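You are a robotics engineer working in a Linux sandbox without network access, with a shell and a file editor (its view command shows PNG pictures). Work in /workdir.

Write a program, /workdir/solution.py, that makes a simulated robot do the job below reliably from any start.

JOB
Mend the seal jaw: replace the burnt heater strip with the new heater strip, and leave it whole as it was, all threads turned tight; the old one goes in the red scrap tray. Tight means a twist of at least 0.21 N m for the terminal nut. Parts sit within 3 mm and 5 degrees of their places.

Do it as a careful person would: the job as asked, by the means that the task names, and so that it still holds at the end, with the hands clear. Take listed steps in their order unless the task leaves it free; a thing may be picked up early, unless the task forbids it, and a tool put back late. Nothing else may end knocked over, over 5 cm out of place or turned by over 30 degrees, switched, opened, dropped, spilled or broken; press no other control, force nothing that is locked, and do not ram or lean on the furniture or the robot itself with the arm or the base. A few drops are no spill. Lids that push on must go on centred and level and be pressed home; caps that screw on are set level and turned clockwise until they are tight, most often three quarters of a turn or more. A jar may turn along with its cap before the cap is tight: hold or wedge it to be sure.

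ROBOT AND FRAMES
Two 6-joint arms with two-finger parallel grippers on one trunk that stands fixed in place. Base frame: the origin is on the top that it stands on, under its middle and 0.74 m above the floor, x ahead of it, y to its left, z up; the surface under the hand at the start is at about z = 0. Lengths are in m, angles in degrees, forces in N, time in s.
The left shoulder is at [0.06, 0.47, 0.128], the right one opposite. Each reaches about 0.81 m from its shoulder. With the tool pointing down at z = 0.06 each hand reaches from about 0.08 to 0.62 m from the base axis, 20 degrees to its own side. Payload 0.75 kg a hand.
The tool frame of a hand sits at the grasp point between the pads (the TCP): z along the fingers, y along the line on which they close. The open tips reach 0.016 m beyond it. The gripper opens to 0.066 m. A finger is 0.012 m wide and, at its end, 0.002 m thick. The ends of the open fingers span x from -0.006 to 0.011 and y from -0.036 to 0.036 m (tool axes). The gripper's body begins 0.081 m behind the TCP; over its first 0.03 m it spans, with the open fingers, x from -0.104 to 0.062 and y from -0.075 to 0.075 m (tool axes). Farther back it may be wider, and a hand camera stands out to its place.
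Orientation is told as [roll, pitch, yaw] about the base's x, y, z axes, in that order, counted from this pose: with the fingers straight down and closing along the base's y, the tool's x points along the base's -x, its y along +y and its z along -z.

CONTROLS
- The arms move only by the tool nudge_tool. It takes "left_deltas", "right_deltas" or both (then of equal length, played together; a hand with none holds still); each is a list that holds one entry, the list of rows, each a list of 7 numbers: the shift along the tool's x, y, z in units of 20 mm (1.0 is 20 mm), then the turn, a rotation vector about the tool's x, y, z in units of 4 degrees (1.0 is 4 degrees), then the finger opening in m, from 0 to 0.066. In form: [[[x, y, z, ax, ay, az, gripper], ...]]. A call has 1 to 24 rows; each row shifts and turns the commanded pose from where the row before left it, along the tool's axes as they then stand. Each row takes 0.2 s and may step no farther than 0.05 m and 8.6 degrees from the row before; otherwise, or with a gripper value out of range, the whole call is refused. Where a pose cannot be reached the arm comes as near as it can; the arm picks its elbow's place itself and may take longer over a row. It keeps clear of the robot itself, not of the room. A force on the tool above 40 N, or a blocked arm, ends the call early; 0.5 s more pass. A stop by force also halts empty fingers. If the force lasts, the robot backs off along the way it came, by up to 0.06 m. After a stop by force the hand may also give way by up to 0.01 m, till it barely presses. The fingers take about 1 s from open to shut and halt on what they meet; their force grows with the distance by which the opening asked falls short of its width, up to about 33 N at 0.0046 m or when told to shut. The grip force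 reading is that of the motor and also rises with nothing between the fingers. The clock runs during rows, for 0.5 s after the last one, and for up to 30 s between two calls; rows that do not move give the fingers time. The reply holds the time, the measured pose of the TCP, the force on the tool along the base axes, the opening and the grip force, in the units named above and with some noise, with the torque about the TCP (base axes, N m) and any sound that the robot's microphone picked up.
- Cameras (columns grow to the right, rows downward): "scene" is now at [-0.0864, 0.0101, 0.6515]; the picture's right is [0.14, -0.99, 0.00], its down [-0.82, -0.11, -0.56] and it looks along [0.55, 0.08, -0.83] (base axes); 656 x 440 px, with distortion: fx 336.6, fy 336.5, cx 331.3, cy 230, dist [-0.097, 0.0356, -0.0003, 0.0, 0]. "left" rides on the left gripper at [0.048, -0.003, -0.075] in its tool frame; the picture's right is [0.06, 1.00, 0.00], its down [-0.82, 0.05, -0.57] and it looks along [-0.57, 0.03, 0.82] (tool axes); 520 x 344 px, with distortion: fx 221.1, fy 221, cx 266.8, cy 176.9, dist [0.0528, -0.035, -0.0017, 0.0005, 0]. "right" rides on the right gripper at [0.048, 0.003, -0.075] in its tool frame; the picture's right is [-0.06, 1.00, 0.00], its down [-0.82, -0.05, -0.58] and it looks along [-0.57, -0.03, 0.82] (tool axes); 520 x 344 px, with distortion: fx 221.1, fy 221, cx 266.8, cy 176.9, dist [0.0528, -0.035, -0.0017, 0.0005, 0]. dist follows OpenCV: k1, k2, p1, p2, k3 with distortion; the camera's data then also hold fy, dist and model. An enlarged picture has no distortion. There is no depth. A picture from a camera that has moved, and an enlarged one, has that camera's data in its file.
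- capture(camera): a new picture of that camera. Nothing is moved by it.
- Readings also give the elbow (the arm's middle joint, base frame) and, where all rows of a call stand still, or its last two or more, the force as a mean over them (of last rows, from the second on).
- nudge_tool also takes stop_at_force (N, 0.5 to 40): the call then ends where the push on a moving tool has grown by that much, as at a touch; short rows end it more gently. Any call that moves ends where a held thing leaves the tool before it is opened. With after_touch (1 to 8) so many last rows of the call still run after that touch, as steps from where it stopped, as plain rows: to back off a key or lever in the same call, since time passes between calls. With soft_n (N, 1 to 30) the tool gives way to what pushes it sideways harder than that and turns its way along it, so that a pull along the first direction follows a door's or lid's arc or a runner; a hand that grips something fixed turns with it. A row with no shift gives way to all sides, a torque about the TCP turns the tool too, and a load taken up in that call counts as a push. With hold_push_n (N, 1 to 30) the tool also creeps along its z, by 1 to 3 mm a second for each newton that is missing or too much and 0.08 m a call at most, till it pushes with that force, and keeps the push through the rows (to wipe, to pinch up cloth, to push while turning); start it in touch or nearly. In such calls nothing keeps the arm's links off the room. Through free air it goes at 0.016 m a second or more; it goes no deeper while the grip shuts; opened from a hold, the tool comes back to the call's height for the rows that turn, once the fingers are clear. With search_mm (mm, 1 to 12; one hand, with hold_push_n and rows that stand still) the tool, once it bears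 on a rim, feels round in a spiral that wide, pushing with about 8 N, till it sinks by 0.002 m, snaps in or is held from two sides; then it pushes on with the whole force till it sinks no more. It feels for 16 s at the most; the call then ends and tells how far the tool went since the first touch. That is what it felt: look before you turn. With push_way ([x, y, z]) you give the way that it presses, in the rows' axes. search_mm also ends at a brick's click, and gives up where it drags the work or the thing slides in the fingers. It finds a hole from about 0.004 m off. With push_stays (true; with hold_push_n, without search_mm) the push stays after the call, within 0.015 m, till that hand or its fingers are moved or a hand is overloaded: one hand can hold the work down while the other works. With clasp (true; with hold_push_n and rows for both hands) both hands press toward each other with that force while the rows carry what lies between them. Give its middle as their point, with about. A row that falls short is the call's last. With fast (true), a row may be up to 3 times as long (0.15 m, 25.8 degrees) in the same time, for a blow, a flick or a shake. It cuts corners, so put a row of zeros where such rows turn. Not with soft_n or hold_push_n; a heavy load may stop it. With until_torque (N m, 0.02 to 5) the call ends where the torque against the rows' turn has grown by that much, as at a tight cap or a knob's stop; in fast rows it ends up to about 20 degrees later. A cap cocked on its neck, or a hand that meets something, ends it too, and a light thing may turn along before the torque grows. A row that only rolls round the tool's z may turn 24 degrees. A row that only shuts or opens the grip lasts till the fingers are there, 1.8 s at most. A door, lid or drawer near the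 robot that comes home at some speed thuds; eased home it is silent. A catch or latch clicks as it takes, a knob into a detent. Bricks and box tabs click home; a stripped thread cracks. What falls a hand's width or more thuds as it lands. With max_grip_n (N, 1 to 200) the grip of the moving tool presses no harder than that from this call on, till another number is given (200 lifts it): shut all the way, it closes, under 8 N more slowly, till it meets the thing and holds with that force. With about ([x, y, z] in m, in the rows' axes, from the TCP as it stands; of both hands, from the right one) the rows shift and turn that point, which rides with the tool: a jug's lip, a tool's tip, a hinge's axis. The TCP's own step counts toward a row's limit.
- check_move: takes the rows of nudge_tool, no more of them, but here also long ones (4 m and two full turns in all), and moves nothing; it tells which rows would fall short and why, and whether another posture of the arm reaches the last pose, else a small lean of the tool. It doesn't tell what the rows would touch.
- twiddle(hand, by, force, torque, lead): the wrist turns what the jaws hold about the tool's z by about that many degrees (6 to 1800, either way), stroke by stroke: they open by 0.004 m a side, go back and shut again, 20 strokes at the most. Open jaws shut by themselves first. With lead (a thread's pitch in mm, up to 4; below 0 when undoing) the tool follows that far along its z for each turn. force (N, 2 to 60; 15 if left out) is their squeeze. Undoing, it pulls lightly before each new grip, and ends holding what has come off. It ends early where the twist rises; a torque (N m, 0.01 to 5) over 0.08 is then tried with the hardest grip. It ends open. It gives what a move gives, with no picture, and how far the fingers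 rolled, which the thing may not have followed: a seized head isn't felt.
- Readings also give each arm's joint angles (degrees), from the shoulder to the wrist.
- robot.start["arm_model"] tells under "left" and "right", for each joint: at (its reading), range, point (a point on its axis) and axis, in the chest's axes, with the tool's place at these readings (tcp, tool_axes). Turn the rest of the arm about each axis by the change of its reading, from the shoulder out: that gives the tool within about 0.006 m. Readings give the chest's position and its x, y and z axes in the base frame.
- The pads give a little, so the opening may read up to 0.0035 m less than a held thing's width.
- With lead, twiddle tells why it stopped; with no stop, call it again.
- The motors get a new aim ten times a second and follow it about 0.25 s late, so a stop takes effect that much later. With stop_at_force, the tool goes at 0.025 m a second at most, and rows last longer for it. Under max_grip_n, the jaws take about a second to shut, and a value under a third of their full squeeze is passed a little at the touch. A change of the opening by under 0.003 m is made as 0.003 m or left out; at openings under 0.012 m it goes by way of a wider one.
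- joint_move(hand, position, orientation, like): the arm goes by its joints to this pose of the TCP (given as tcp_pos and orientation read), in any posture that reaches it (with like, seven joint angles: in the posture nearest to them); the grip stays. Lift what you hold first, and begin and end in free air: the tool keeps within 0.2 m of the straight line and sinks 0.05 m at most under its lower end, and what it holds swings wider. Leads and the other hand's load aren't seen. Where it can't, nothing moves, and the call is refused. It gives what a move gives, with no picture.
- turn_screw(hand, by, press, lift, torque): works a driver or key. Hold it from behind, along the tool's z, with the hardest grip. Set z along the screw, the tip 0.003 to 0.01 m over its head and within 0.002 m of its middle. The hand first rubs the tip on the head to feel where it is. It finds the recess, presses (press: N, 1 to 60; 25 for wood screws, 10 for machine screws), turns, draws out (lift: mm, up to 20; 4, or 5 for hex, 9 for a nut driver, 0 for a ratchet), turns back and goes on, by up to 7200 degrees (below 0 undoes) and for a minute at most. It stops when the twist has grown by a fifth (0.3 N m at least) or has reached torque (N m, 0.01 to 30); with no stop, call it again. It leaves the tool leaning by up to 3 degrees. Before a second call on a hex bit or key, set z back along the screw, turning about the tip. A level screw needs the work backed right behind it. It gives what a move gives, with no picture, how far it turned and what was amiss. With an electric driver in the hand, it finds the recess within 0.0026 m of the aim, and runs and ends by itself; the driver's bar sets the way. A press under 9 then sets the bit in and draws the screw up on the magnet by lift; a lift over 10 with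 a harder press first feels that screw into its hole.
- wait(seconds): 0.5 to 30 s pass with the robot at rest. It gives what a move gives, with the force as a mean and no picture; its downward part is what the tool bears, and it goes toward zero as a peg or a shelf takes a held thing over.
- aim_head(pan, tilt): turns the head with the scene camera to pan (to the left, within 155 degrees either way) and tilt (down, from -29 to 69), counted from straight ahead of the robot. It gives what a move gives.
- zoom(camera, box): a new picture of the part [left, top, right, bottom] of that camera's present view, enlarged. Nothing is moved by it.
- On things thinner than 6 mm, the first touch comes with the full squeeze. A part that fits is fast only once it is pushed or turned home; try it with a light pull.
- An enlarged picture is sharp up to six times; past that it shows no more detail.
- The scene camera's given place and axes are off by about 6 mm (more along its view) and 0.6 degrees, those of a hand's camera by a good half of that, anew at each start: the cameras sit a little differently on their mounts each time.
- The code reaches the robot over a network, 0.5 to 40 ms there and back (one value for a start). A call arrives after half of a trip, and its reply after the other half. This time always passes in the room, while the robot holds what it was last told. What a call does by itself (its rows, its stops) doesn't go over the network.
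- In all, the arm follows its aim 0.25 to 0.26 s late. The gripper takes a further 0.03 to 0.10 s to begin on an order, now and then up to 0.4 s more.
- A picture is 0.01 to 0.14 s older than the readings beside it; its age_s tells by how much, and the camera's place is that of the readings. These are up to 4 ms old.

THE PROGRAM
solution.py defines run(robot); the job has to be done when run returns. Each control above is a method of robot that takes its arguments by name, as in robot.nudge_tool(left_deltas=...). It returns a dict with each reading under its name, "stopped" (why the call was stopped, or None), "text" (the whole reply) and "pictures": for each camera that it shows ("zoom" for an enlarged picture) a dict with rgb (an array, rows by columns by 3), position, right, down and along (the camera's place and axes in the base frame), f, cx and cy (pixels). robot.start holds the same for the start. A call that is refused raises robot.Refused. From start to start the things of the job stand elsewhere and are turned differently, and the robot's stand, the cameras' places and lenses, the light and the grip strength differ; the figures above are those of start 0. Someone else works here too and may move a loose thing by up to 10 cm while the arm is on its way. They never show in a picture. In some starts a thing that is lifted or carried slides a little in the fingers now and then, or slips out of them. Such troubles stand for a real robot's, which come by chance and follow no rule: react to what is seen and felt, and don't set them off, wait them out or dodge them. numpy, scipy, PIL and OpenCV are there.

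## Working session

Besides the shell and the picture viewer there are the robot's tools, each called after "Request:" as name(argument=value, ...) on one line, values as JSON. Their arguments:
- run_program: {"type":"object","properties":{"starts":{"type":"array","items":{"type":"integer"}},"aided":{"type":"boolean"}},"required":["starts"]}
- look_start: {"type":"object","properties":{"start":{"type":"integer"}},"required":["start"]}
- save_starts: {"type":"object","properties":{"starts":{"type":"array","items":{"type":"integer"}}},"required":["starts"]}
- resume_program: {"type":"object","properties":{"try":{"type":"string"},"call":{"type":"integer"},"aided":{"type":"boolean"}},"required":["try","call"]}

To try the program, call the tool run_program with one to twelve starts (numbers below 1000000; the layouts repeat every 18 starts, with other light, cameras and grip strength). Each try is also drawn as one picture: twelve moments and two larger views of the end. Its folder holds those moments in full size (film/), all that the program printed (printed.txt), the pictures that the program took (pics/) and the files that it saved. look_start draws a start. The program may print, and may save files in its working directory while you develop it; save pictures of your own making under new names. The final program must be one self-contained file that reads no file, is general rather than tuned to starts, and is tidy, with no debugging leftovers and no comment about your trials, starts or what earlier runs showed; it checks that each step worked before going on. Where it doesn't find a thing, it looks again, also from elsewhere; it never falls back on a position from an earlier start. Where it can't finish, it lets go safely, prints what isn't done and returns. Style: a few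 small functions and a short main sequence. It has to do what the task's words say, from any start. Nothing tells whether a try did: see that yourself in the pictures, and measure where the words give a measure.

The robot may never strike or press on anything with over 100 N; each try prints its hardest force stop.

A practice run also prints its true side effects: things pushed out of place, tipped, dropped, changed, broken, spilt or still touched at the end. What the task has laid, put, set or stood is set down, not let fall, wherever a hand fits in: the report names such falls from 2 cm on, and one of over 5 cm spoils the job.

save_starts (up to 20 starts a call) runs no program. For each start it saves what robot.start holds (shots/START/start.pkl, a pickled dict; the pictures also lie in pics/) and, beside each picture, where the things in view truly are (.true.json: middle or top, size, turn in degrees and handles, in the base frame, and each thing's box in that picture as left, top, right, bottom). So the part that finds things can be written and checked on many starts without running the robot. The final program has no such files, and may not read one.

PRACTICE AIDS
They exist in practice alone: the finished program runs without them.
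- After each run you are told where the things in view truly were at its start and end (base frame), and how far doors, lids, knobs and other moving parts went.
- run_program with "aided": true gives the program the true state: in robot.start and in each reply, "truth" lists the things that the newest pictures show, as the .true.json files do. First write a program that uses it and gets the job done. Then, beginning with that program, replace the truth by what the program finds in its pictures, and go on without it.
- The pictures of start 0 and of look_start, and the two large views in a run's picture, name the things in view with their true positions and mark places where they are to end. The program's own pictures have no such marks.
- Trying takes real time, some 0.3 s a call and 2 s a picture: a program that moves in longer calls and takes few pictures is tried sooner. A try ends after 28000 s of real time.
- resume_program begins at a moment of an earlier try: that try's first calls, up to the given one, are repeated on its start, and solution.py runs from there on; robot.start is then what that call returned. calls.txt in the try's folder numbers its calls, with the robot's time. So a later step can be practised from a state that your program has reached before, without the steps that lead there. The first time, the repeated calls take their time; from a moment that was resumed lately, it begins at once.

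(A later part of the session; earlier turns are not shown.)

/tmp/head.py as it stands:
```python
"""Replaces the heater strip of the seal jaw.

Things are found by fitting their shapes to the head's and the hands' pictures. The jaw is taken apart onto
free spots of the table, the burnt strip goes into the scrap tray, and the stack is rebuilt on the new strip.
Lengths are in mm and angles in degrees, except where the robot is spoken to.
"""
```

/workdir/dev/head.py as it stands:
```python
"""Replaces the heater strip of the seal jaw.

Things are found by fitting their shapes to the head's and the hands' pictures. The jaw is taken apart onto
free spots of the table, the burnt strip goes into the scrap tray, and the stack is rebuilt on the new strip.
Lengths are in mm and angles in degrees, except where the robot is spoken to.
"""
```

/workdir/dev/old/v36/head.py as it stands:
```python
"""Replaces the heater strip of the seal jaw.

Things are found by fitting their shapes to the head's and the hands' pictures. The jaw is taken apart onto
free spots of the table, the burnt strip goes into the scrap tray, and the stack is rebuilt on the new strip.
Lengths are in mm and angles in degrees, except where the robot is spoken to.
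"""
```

View /workdir/runs/067_start1007/film.png

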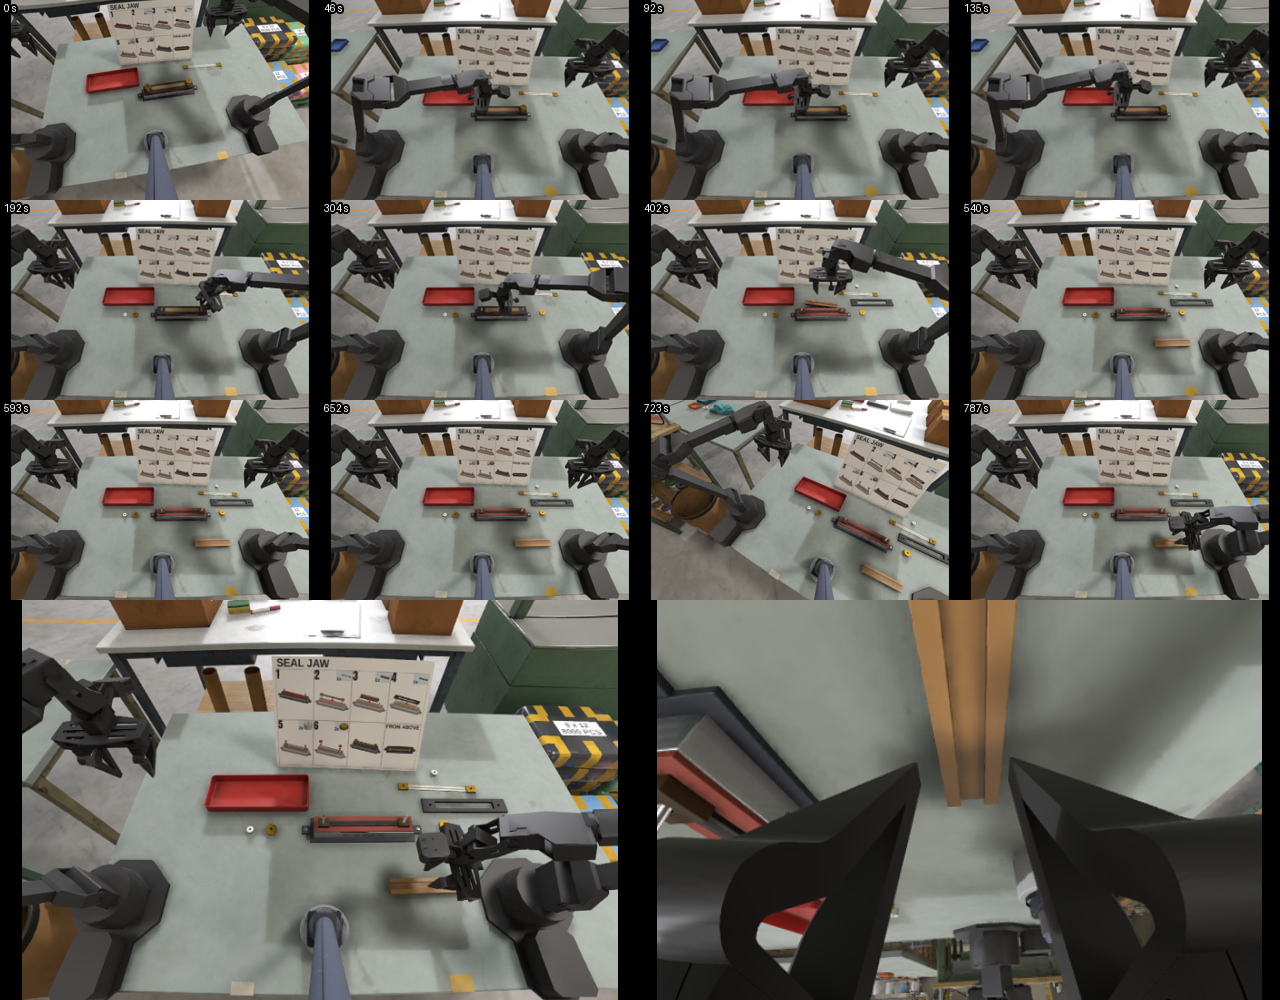

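```bash
cd /workdir; ls; ls dev dev/old/v36; wc -l dev/*.py dev/old/v36/solution_run065.py; cat build.sh final.py
```

```text
build.sh
dev
final.py
montage.py
pics
runs
shots
solution.py
start0
dev:
arm.py
b1.py
b2.py
b3.py
b4.py
b5.py
b6.py
b7.py
b8.py
b9.py
ba.py
ba1.pkl
ba2.pkl
cheat.py
dbg.py
devlog.py
e10.py
e11.py
e12.py
e20.py
e21.py
e22.py
e23.py
e24.py
e25.py
e26.py
e27.py
e28.py
e29.py
e3.py
e30.py
e31.py
e32.py
e33.py
e34.py
e35.py
e36.py
e4.py
e5.py
e6.py
e7.py
e8.py
e9.py
geo.py
head.py
inject.py
inject2.py
items1.pkl
items2.pkl
job.py
main.py
obs4.pkl
off.py
old
parts.py
parts_rib.py
s1.py
s2.py
s3.py
s4.py
s5.py
s6.py
s7.py
s8.py
s9.py
scanset.pkl
shapes.py
st.py
t20.py
t21.py
t22.py
t23.py
t24.py
t25.py
t26.py
t27.py
t28.py
t29.py
t30.py
t31.py
t32.py
t33.py
t34.py
t35.py
t36.py
t37.py
t38.py
t60.py
t61.py
t62.py
t63.py
t64.py
vision.py

dev/old/v36:
arm.py
b1.py
b2.py
b3.py
b4.py
b5.py
b6.py
b7.py
b8.py
b9.py
ba.py
cheat.py
dbg.py
devlog.py
e10.py
e11.py
e12.py
e20.py
e21.py
e22.py
e23.py
e24.py
e25.py
e26.py
e27.py
e28.py
e29.py
e3.py
e30.py
e31.py
e32.py
e33.py
e34.py
e35.py
e4.py
e5.py
e6.py
e7.py
e8.py
e9.py
geo.py
head.py
inject.py
inject2.py
job.py
main.py
off.py
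parts.py
parts_rib.py
s1.py
s2.py
s3.py
s4.py
s5.py
s6.py
s7.py
s8.py
s9.py
shapes.py
solution_run065.py
solution_tidy.py
st.py
t20.py
t21.py
t22.py
t23.py
t24.py
t25.py
t26.py
t27.py
t28.py
t29.py
t30.py
t31.py
t32.py
t33.py
t34.py
t35.py
t36.py
t37.py
t38.py
t60.py
t61.py
t62.py
t63.py
vision.py
   216 dev/arm.py
    20 dev/b1.py
     9 dev/b2.py
    13 dev/b3.py
    20 dev/b4.py
     8 dev/b5.py
    15 dev/b6.py
    10 dev/b7.py
    28 dev/b8.py
     7 dev/b9.py
    55 dev/ba.py
     7 dev/cheat.py
    20 dev/dbg.py
    73 dev/devlog.py
    25 dev/e10.py
    17 dev/e11.py
    14 dev/e12.py
    20 dev/e20.py
    25 dev/e21.py
    24 dev/e22.py
    22 dev/e23.py
    12 dev/e24.py
     6 dev/e25.py
     7 dev/e26.py
     7 dev/e27.py
     5 dev/e28.py
    17 dev/e29.py
    16 dev/e3.py
     5 dev/e30.py
     7 dev/e31.py
     6 dev/e32.py
     8 dev/e33.py
     4 dev/e34.py
     9 dev/e35.py
    15 dev/e36.py
    20 dev/e4.py
    30 dev/e5.py
    17 dev/e6.py
     9 dev/e7.py
    22 dev/e8.py
    30 dev/e9.py
    59 dev/geo.py
     6 dev/head.py
    29 dev/inject.py
    28 dev/inject2.py
   954 dev/job.py
    11 dev/main.py
     9 dev/off.py
    27 dev/parts.py
    27 dev/parts_rib.py
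    10 dev/s1.py
    14 dev/s2.py
    16 dev/s3.py
    11 dev/s4.py
     9 dev/s5.py
    28 dev/s6.py
     7 dev/s7.py
     4 dev/s8.py
    46 dev/s9.py
    53 dev/shapes.py
     1 dev/st.py
    19 dev/t20.py
    21 dev/t21.py
    41 dev/t22.py
    15 dev/t23.py
    11 dev/t24.py
    17 dev/t25.py
    19 dev/t26.py
    20 dev/t27.py
    34 dev/t28.py
     8 dev/t29.py
    41 dev/t30.py
    16 dev/t31.py
    14 dev/t32.py
    18 dev/t33.py
    13 dev/t34.py
    20 dev/t35.py
    44 dev/t36.py
    19 dev/t37.py
    44 dev/t38.py
    17 dev/t60.py
     5 dev/t61.py
    27 dev/t62.py
    13 dev/t63.py
    22 dev/t64.py
   221 dev/vision.py
  1463 dev/old/v36/solution_run065.py
  4451 total
#!/bin/bash
# usage: build.sh main.py  -> dev build with logging
cd /workdir/dev; cat geo.py shapes.py parts.py vision.py arm.py job.py dbg.py devlog.py "$@" > ../solution.py
import re,ast
parts=[open(f'/workdir/dev/{f}.py').read().strip('\n') for f in 'geo shapes parts vision arm job main'.split()]
s=open('/workdir/dev/head.py').read()+parts[0]+'\n\n\n'+parts[1]+'\n\n\n'+'\n\n\n'.join(parts[2:])+'\n'
out=[l for l in s.split('\n') if not re.match(r'\s*((note|DEBUG\w*|checkpoint)\(|t0 = arm\.tool|robot = SPY)',l)]
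s='\n'.join(out)
s=s.replace('        miss = arm.move(raised(part.place @ grip, -depth)','        arm.move(raised(part.place @ grip, -depth)')
s=s.replace('x, share, left = fit([close]','x, share, _ = fit([close]')
s=re.sub(r'\n{4,}','\n\n\n',s)
ast.parse(s); open('/workdir/solution.py','w').write(s); print(len(out),'lines; longest',max(map(len,out)))
```

```bash
cd /workdir; cp dev/old/v36/solution_run065.py solution.py; sed -n 1,480p dev/job.py
```

```text
# ---------------------------------------------------------------- the things on the bench

STUD, TIP, CARRY = 100, 74, 88
PITCH, TURNS, STROKE, TIGHT = 1.0, 6, 165, 0.36
TABLE, YAWS = ground(350, 550, 0, 5) + (300, 0, 0), range(-90, 90, 5)


class Thing:
    """A thing with its believed place, None while that is unknown; a part also has a seat and a way to be held."""

    def __init__(self, name, shape, width=0, hold=0, seat=(0, 0, 0), seated=True):
        self.name, self.shape, self.width, self.hold, self.seat = name, shape, width, hold, pose(seat)
        self.round, self.seated, self.place = seat[1] != 0, seated, None
        self.rim = 10 if shape is COVER else TIP - seat[2]
        self.half, _, self.height = edge_points(shape).max(0)
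        self.undone, self.fast, self.fallen, self.searches, self.last_held = 0, False, False, 0, None

    @property
    def tipped(self):
        return self.place is not None and self.place[2, 2] < 0.68

    @property
    def taken(self):
        return self.last_held is not None

    def span(self, grip):
        """What comes between the fingers: the width, one rail of the frame, or a strip's terminal."""
        return 11 if self.shape is FRAME and abs(grip[0, 3]) > 10 else 22 if abs(grip[1, 3]) > 85 else self.width

    def footing(self):
        """The level pose on the table under its middle, with x pointing the way in which its top faces."""
        T = pose(carry(self.place, (0, 0, self.height / 2)) * (1, 1, 0), (0, 0, yaw_of(self.place)))
        return T @ pose(turn=(0, 0, 180 * (T[:3, 0] @ self.place[:3, 2] < 0)))

    def turn(self, by):
        self.undone, self.place = self.undone + by, raised(self.place, by * PITCH / 360)


class Bench:
    def __init__(self, robot):
        self.robot, self.arms = robot, [Arm(robot, side) for side in ("left", "right")]
        self.jaw, self.tray = Thing("jaw", BASE), Thing("scrap tray", TRAY, seated=False)
        self.burnt = Thing("burnt strip", BURNT, 14, 16, (0, 0, 36))
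        self.new = Thing("new strip", STRIP, 14, 16, (0, 0, 36), seated=False)
        self.stack = [Thing("cover", COVER, 19.4, 28, (0, 0, 36)), Thing("frame", FRAME, 44, 17, (0, 0, 46))]
        for name, shape, width, z in (("bush", BUSH, 17.6, 54), ("nut", NUT, 29.7, 66)):
            self.stack += [Thing(f"{end} {name}", shape, width, 18, (0, y, z)) for end, y in (("right", -STUD), ("left", STUD))]
        self.things = [self.jaw, self.tray, self.burnt, self.new] + self.stack
        self.clutter, self.head = np.zeros(TABLE.shape[:2], np.uint8), pose()

    def shapes(self, *but):
        for arm in self.arms:
            if arm.load and not arm.load.seated:
                arm.load.place = arm.tool @ arm.held
        return [(t.shape, t.place) for t in self.things if t.place is not None and t not in but]

    def seat(self, part):
        return raised(self.jaw.place @ part.seat, part.undone * PITCH / 360)

    def on_jaw(self, place):
        return place is None or (abs((inv(self.jaw.place) @ place)[:3, 3]) < (32, 130, TIP + 3)).all()

    def lost_over_jaw(self, part):
        return part.place is None and part.taken and self.on_jaw(raised(part.last_held, -40))


# ---------------------------------------------------------------- choosing grips and places

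def hand_pose(at, yaw):
    return pose(at, (0, 0, yaw)) @ DOWN


def grips(arm, part):
    """Hand poses in the part's frame that close across its middle, the most upright first."""
    leans = [(0, b) for b in range(8 if part.round else 1)] + [(a, 0) for a in (4, 8, 12, 16, 20, -6, -12)]
    leans += [(0, 8.5), (0, 10)] if part.round else [(20, 1.5), (20, 3), (20, 5)]
    return [pose((0, 0, part.hold - 16 + np.hypot(a, b) / 12), (-a * arm.sign, b, 0)) @ hand_pose((0, 0, 16), -90 * arm.sign)
            for a, b in leans]


def facing(arm, part, place):
    """The same place of a symmetric part, counted so that the hand's camera is on the arm's own side."""
    yaw = yaw_of(place)
    wanted = 0 if part.round else (yaw - 30 * arm.sign + 90) % 180 - 90 + 30 * arm.sign
    return place @ pose(turn=(0, 0, wanted - yaw))


def wrists(arm, part, grip, place):
    """Where the wrist is while the part lies at that place, and while it is carried over it."""
    low = carry(facing(arm, part, place) @ grip, WRIST)
    return np.array([low, low + (0, 0, CARRY - place[2, 3])])


def choose_grip(bench, part, *places):
    """The arm and the most upright grip that serve all these places, with a margin if possible; or None.

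    Round parts go on their studs only in a hand that hardly leans.
    """
    ways = []
    for arm in bench.arms:
        for k, grip in enumerate(grips(arm, part)):
            room = min(arm.room(wrists(arm, part, grip, T)).min() for T in places)
            if room > 0 and (grip[2, 2] < -0.98 or not part.round):
                ways.append((k - min(room, 6 if part.round else 8) / 3 - (room + arm.sign * part.seat[1, 3]) / 1000, arm, grip))
    return min(ways, key=lambda way: way[0])[1:] if ways else None


def way_to(bench, part, place):
    way = choose_grip(bench, part, place)
    if not way:
        raise Trouble(f"the {part.name} or its goal is out of reach")
    return way


def clearance(bench, part, arm, grip):
    """How far other things stay from the hand and its open fingers at a part on the table."""
    x, y, z = carry(inv(facing(arm, part, part.place) @ grip), points_of(bench.shapes(part))).T
    up = 16 - z
    tips = np.max([abs(x - 4) - 5 - 0.3 * up, abs(y) - part.span(grip) / 2 - 9.5 - 0.43 * up, -up], axis=0)
    body = np.max([abs(x + 12) - 92, abs(y) - 75, 95 - up], axis=0)
    return np.inf if bench.on_jaw(part.place) else min(tips.min(), body.min())


def odd_grip(bench, part):
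    """An arm and a grip, turned or off the middle if need be, for a part that lies far off or close to others."""
    changes = [(2 * abs(step) + 8 * abs(rail), pose(turn=(0, 0, 15 * step)) if part.round else pose((16.5 * rail, 15 * step, 0)))
               for step, rail in product(range(-4, 5), (0, -1, 1) if part.shape is FRAME else (0,))]
    changes += [(9, pose((0, y, 3))) for y in (-STUD, STUD) if part.shape in (STRIP, BURNT)]
    ways = []
    for arm, (cost, change) in product(bench.arms, changes):
        for k, grip in enumerate(change @ grips(arm, part)):
            room = min(arm.room(wrists(arm, part, grip, part.place)).min(), 8)
            clear = min(clearance(bench, part, arm, grip), 4) if room > 0 else -np.inf
            if clear > -6:
                ways.append((k + cost - room / 3 - 4 * clear, arm, grip))
    return min(ways, key=lambda way: way[0])[1:] if ways else None


def stamp(image, shape, place, origin=TABLE[0, 0], margin=0):
    """Marks a thing's footprint on a map of the table."""
    cells = (carry(place, edge_points(shape)) - origin)[:, 1::-1] / 5
    footprint = cv2.convexHull(cells.round().astype(np.int32))
    cv2.polylines(image, [footprint], True, 1, 1 + 2 * margin // 5)
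    return cv2.fillConvexPoly(image, footprint, 1)


def free_spot(bench, part, *ways):
    """A free place on the table, near the part's seat, that these arms reach well; long parts get first choice."""
    taken, spots = bench.clutter | (abs(TABLE - (345, 0, 0)) > (300, 545, 1)).any(-1), []
    before = (FRAME, COVER) if part.round else (FRAME,) if part.shape is COVER else ()
    for thing in bench.things:
        if thing is bench.jaw or thing is not part and not bench.on_jaw(thing.place):
            stamp(taken, thing.shape, thing.place, margin=0 if thing.width else 10)
        elif thing.shape in before and not thing.taken:
            stamp(taken, thing.shape, free_spot(bench, thing, way_to(bench, thing, thing.place)))
    apart = 5 * cv2.distanceTransform(1 - taken, cv2.DIST_L2, 5)
    wish = carry(bench.jaw.place, (0, 2 * part.seat[1, 3], 0))
    for yaw in (0,) if part.round else (0, -30, 30, -60, 60, 90):
        turn = pose(turn=(0, 0, yaw))
        free = cv2.erode(apart, stamp(np.zeros((53, 53), np.uint8), part.shape, turn, (-130, -130, 0)))
        room = np.min([arm.room(TABLE[:, :, None] + wrists(arm, part, grip, turn)).min(-1) for arm, grip in ways], axis=0)
        cost = norm(TABLE - wish, axis=-1) + abs(yaw) - 5 * np.minimum(room, 100) - 30 * np.minimum(free, 30 + 30 * part.tipped)
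        cost[(free < 12) | (room < 8)] = np.inf
        spots.append((cost.min(), pose(TABLE.reshape(-1, 3)[cost.argmin()]) @ turn))
    cost, spot = min(spots, key=lambda pair: pair[0])
    if np.isinf(cost):
        raise Trouble(f"there is no room to lay down the {part.name}")
    return spot


# ---------------------------------------------------------------- getting about

def safe_height(arm):
    """The height of the grasp point at which the fingers and what they hold pass over the jaw."""
    if not arm.load:
        return CARRY + 28
    return CARRY + arm.tool[2, 3] - carry(arm.tool @ arm.held, edge_points(arm.load.shape))[:, 2].min()


def travel(arm, goal):
    """Up to a safe height, over, and down to the goal; the hand goes sideways near the robot, not far ahead."""
    top = max(safe_height(arm), min(arm.tool[2, 3], goal[2, 3]))
    first, last = (raised(T, max(top - T[2, 3], 0)) for T in (arm.tool, goal))
    far, ahead = max(first, last, key=lambda T: T[0, 3]), abs(gap(first, last)[0])
    corners = [shifted(far, (-k * ahead, 0, 0)) for k in (0.8, 0.4) if abs(gap(first, last)[:2]).min() > 60]
    corners = [T for T in corners if arm.room(carry(T, WRIST)) > 10]
    arm.move(*[first][:int(top > arm.tool[2, 3] + 3)], *corners[:1], *[last][:int(top > goal[2, 3] + 3)], goal)


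def withdraw(arm):
    aside = hand_pose((250, 360 * arm.sign, 250), 0)
    if norm(gap(arm.tool, aside)) > 40:
        travel(arm, aside)


def hover(bench, arm, goal, opening):
    """Brings one open hand to the goal, with the other one out of its way."""
    withdraw(bench.arms[arm is bench.arms[0]])
    arm.grip = opening
    travel(arm, goal)


# ---------------------------------------------------------------- looking over the table

def table_view(bench, arm=None):
    """A picture of the head's camera or of that arm's, with all but the free table blanked out."""
    camera = arm.side if arm else "scene"
    view = View(bench.robot.capture(camera=camera)["pictures"][camera])
    view.told = arm.tool @ arm.mount if arm else view.told @ bench.head
    view.camera, view.fingers = camera, [(fingers(arm.opening), arm.tool)] if arm else []
    points, free = carry(inv(view.told), TABLE[bench.clutter == 0]), np.zeros(view.rgb.shape[:2], np.uint8)
    free[tuple(view.pixels(points[view.shows(points)]).astype(int).T[::-1])] = 1
    view.tones[cv2.dilate(free, np.ones((7, 7))) == 0] = np.nan
    return view


def overview(bench, pan):
    for arm in bench.arms:
        withdraw(arm)
    bench.robot.aim_head(pan=pan, tilt=58)
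    return table_view(bench)


def confirm(bench, view, sought, others, guess, depth, sides=()):
    """Fits things near a guessed place to the picture, enlarged; returns the share found and their place.

    Where they fit badly, the tipped things in sides are tried as well.
    """
    placed = [(shape, guess @ T) for shape, T in sought]
    points = points_of(placed)
    if view.shows(points).mean() < 0.7 or len(outline(view, placed, others)[0]) < 0.5 * len(outline(view, placed, [])[0]):
        return 0, None
    at = view.pixels(points)
    margin = 22 + 0.25 * np.ptp(at, axis=0).max()
    frame = np.clip([at.min(0) - margin, at.max(0) + margin], 0, view.rgb.shape[1::-1]).astype(int).ravel().tolist()
    close = View(bench.robot.zoom(camera=view.camera, box=frame)["pictures"]["zoom"])
    ray = np.r_[unit(inv(guess)[:3, 3]), 0, 0, 0]
    doubt = spread(5, 5, 0.3, 0.5, 0.5, 2.5) + depth ** 2 * np.outer(ray, ray)
    x, share, left = fit([close], placed, others, guess, doubt)
    DEBUG(None, "scene", [close], [placed, others], guess, x, share, left)
    best = share, flat(view.told @ guess @ pose(x[:3], x[3:]))
    for shape, side in sides if share < SURE else ():
        x, found, _ = fit([close], [(shape, guess @ side)], others, guess, doubt + spread(0, 0, 0, 0, 0, len(sides)))
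        if found - 0.05 > best[0]:
            best = found - 0.05, flat(view.told @ guess @ pose(x[:3], x[3:])) @ side
    return best


def hunt(bench, view, sought, others, yaws, depth, hints=(), sides=(), twins=()):
    """How clearly, and where on the table, the picture shows the sought things; twins are places of look-alikes."""
    best = 0, None
    for guess in [*hints, *scan(view, sought, others, inv(view.told) @ pose((280, 0, 0)), 480, yaws)[:6]]:
        share, place = confirm(bench, view, sought, others, guess, depth, sides)
        if share > best[0] and all(norm(gap(place, twin)[:2]) > 12 for twin in twins):
            best = share, place
        if best[0] > SURE:
            break
    return best


def find_jaw(bench):
    """Finds the jaw, and from its apparent size how far off the head's camera is along its view."""
    parts = [t for t in bench.things if t.seated]
    for pan in (0, 30, -30):
        view = overview(bench, pan)
        share, place = hunt(bench, view, [(t.shape, t.seat) for t in parts], [], YAWS, 15)
        if share > SEEN:
            back = -place[2, 3] / view.told[2, 2]
            bench.head, bench.jaw.place = pose((0, 0, back)), shifted(place, back * view.told[:3, 2])
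            note("jaw", back, bench.jaw.place[:3, 3], yaw_of(place))
            for part in parts:
                part.place = bench.seat(part)
            return
    raise Trouble("the jaw is not to be seen")


def in_tray(bench, view, thing, sought):
    """Poses in the scrap tray at which a thing that has been carried may have fallen, in the camera's axes."""
    bed = inv(view.told) @ raised(bench.tray.place, 4)
    if thing.round:
        return scan(view, sought, [], bed, 125, (0,))[:4]
    return [bed @ pose((x, 0, 0)) for x in (0, -15, 15, -30, 30)]


def spot(bench, view, thing):
    """Looks for a loose thing where it was, then everywhere; tells whether it was found.

    A fallen part has to be seen beyond doubt at the first search.
    """
    eye, sought = inv(view.told), [(BUSH_FROM_AFAR if thing.shape is BUSH else thing.shape, pose())]
    others = [(shape, eye @ T) for shape, T in bench.shapes(thing) + view.fingers]
    if thing.place is not None and confirm(bench, view, sought, others, eye @ thing.place, 3)[0] > SEEN:
        return True
    hints = in_tray(bench, view, thing, sought) if thing.taken else ()
    on_side = lying(thing.shape, 90)
    sides = [(thing.shape, pose(turn=(0, 0, a)) @ on_side) for a in range(0, 360 * thing.taken, 30 if thing.round else 180)]
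    twins = [t.place for t in bench.things if t is not thing and t.width == thing.width and t.place is not None]
    share, place = hunt(bench, view, sought, others, (0,) if thing.round else YAWS, 3, hints, sides, twins)
    note("spot", thing.name, round(share, 2), None if place is None else (place[:3, 3], yaw_of(place), place[2, 2]))
    found = share > (SURE if thing.taken and not thing.searches else SEEN)
    if found:
        thing.place, thing.fallen = raised(place, -points_of([(thing.shape, place)])[:, 2].min()), thing.taken
    return found


def survey(bench):
    """Finds all loose things anew, turning the head where one is missing.

    From the head, a part on the jaw looks like one behind it: there a hand searches first, and every other time.
    """
    if bench.jaw.place is None:
        find_jaw(bench)
    missing = [t for t in bench.things if not t.seated and (t.searches % 2 or not bench.lost_over_jaw(t))]
    for pan in (0, 30, -30):
        view = overview(bench, pan)
        missing = [thing for thing in missing if not spot(bench, view, thing)]
        if pan == 0:
            ahead = view
        if not missing:
            break
    for thing in missing:
        if thing.place is None and not thing.taken:
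            raise Trouble(f"the {thing.name} is not to be seen")
    if not bench.clutter.any():
        map_clutter(bench, ahead)


def map_clutter(bench, view):
    """Marks, with a margin, where the picture shows something else than the bare table or the known things."""
    eye = inv(view.told)
    points = carry(eye, TABLE)
    image = top_view(view, points, [(shape, eye @ T) for shape, T in bench.shapes()])
    image = np.nan_to_num(image - np.nanmedian(image, axis=(0, 1)))
    odd = (image[..., 0] < -0.8) | (norm(image[..., 1:], axis=-1) > 0.09)
    odd |= ~view.shows(points.reshape(-1, 3)).reshape(odd.shape)
    odd = cv2.erode(cv2.dilate(odd.astype(np.uint8), np.ones((3, 3))), np.ones((7, 7)))
    bench.clutter = cv2.dilate(odd, cv2.getStructuringElement(cv2.MORPH_ELLIPSE, (13, 13)))


# ---------------------------------------------------------------- looking with a hand

def marks(thing, place):
    """The points of a thing that tell most about its place."""
    return carry(place, [(0, y, 8) for y in ((0,) if thing.round else (-90, 0, 90))])


def see_jaw(bench, arm, part, views=None):
    """Corrects the arm's errors by a look at the jaw round the part's seat; an empty hand remembers them."""
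    seat, fixed = bench.seat(part), [t for t in bench.things if t.seated]
    views = views or arm.pictures(*marks(part, seat))
    seen = arm.sight(views, [(t.shape, t.place) for t in fixed], bench.shapes(*fixed), seat[:3, 3]) is not None
    if seen and not arm.load:
        arm.lessons[part.seat[1, 3]] = arm.error, arm.doubt
    return seen


def see_loose(bench, arm, thing, slack):
    """Looks at a thing that lies within slack (mm) of its believed place, and corrects that place."""
    loose = spread(slack, slack, 0.3, 1.5, 1.5, slack if thing.tipped else 0.01 if thing.round else slack / 3)
    views = arm.pictures(*marks(thing, thing.place))
    least = SEEN if thing is bench.tray else CLEAR
    motion = arm.sight(views, [(thing.shape, thing.place)], bench.shapes(thing), thing.place[:3, 3], loose, least)
    if motion is not None:
        thing.place = shifted(thing.place, gap(thing.place, motion @ thing.place) * (1, 1, 0, 0, 0, 1))
    return motion is not None


def see_held(bench, arm):
    """Corrects the held part's pose in the hand by a look at it; pads that lean may have rolled it along."""
    part, roll = arm.load, np.degrees(abs(arm.held[1, 2]))
    views, others = arm.pictures(*marks(part, arm.tool @ arm.held)), bench.shapes(part)
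    snug = spread(0.2 + 0.1 * roll, 1, 1, *((0.5, 0.2 + roll, 0.01) if part.round else (1, 0.2 + roll, 0.4)))
    near, far = (arm.match(views, [(part.shape, part.place)], others, part.place, doubt)
                 for doubt in (snug, snug + spread(0, 4, 3, 5, 0, 0)))
    x, share, _ = far if far[1] > near[1] + 0.04 else near
    if share > SEEN:
        arm.held = arm.held @ pose(x[:3], x[3:] * (1, 0, 1))
    return share > SEEN


def see_on_jaw(bench, arm, part):
    """Looks at the jaw and, if the part on it is not known to be seated, measures where it lies."""
    if part.seated:
        return see_jaw(bench, arm, part)
    views = arm.pictures(*marks(part, part.place))
    see_jaw(bench, arm, part, views)
    doubt = spread(1, 1.5, 0.3, 0.1, 0.1, 0.01 if part.round else 0.5)
    x, share, _ = arm.match(views, [(part.shape, part.place)], bench.shapes(part), part.place, doubt)
    part.place = part.place @ pose(x[:3], x[3:])
    return share > SEEN and norm(x) < 4


def rests(part):
    """How a fallen part may lie, in its seat's frame.

    Each end may be down on its stud, on top of it or beside it; the part may lean on the studs or lie askew,
    and the frame may hang by its slot on one stud.
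    """
    half, height, (rib, roll) = part.half, part.height, (11, 68) if part.shape is FRAME else (0, 90)
    ends, corners = [(0, 0), (0, part.rim), (-half - 3, rib), (half + 3, rib)], list(product((-1, 1), (-1, 1)))
    lying = [pose(((a + b) / 2, 0, (c + d) / 2), np.degrees([d - c, 0, a - b]) / (2 * STUD))
             for (a, c), (b, d) in product(ends, ends)]
    leaning = [pose((12 * a, 0, half - rib / 4), (0, roll * a, 0)) @ pose((0, 0, -height / 2)) for a in (-1, 1)]
    askew = [pose((0, 30 * b, rib), (0, 0, 10 * a)) for a, b in corners]
    hanging = [pose((39 * a, 36 * b, -9), (3 * b, 39 * a, 32 * a * b)) for a, b in corners if part.shape is FRAME]
    return [pose(), pose((0, 0, part.rim))] if part.round else lying + leaning + askew + hanging


def best_rest(arm, views, part, others, seat):
    """The way of lying on the jaw that the pictures show, or None.

    The farther off its seat, the clearer a part has to be seen; but a tilted frame shades its own outline.
    """
    best, share = None, SEEN
    for rest in rests(part):
        doubt = spread(4, 4, 3, 2, 3, 2) + spread(9, 20, 0, 0, 3, 6) * (rest[1, 3] != 0 and rest[2, 3] >= 0)
        x, found, _ = arm.match(views, [(part.shape, seat @ rest)], others, seat @ rest, doubt)
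        rest = rest @ pose(x[:3], x[3:])
        found -= 0.05 * (norm(rest[:3, 3]) > 4) + 0.1 * (abs(rest[0, 3]) > 4)
        found += 0.2 * (part.shape is FRAME) if rest[2, 2] < 0.85 else -0.3 * (rest[2, 3] < -3)
        if found > share:
            share, best = found, seat @ rest
    return best


def search_jaw(bench, part):
    """Looks with a hand whether a lost part lies on the jaw."""
    arm, grip = way_to(bench, part, bench.seat(part))
    seat = facing(arm, part, bench.seat(part))
    hover(bench, arm, raised(seat @ grip, TIP + 36 - seat[2, 3]), 66)
    part.place = raised(seat, part.rim / 2)
    views = arm.pictures(*marks(part, part.place))
    see_jaw(bench, arm, part, views)
    part.place = best_rest(arm, views, part, bench.shapes(part), seat)
    note("found on jaw", part.place is not None and gap(seat, part.place))
    if part.place is not None and norm(gap(seat, part.place)[:4]) < 2.5 and part.shape is not COVER:
        part.seated, part.place = True, seat
    return part.place is not None


def search_table(bench, part):
    """Looks with a hand whether a lost part lies on the table, round the place where it was last held."""
    for ahead, lean in ((0, 0), (70, 20), (-70, 0), (0, 20)) if part.taken else ():
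        x, y = part.last_held[:2, 3]
        goal = pose((max(x + ahead, 150), y, 0), (0, -lean, 0)) @ hand_pose((0, 0, 200), 0)
        arm = max(bench.arms, key=lambda arm: arm.room(carry(goal, WRIST)))
        if arm.room(carry(goal, WRIST)) > 10:
            hover(bench, arm, goal, 66)
            if spot(bench, table_view(bench, arm), part):
                return True
    return False


def recover(bench, part):
    """Searches with a hand for a lost part: in the likelier place first, later on in the other."""
    jaw_first = ((not part.taken or bench.lost_over_jaw(part)) + part.searches // 2) % 2
    return any(look(bench, part) for look in ((search_jaw, search_table) if jaw_first else (search_table, search_jaw)))


# ---------------------------------------------------------------- the nuts

def holds(arm):
    """Pulls lightly; tells whether the nut in the fingers is on its thread."""
    before = arm.tool
    if arm.move(raised(before, 11), free=False)[2] < 6:
        note("pull free", gap(before, arm.tool))
        return False
    note("pull", gap(before, arm.tool))
    arm.move(before, free=False)
    note("back", gap(before, arm.tool))
    return True


def stroke(arm, nut, way, **options):
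    """Grips the nut afresh and turns it one stroke (way 1 undoes); tells whether the stroke ran to its end."""
    back = rolled(raised(arm.sent, way * PITCH * STROKE / 360), -way * STROKE)
    if not arm.send([nut.width + 12] + back + [0], max_grip_n=200 if way > 0 else 18):
        raise Trouble(f"the hand cannot turn round the {nut.name}")
    start = arm.tool
    whole = arm.send(back[-3::-1], **options)
```

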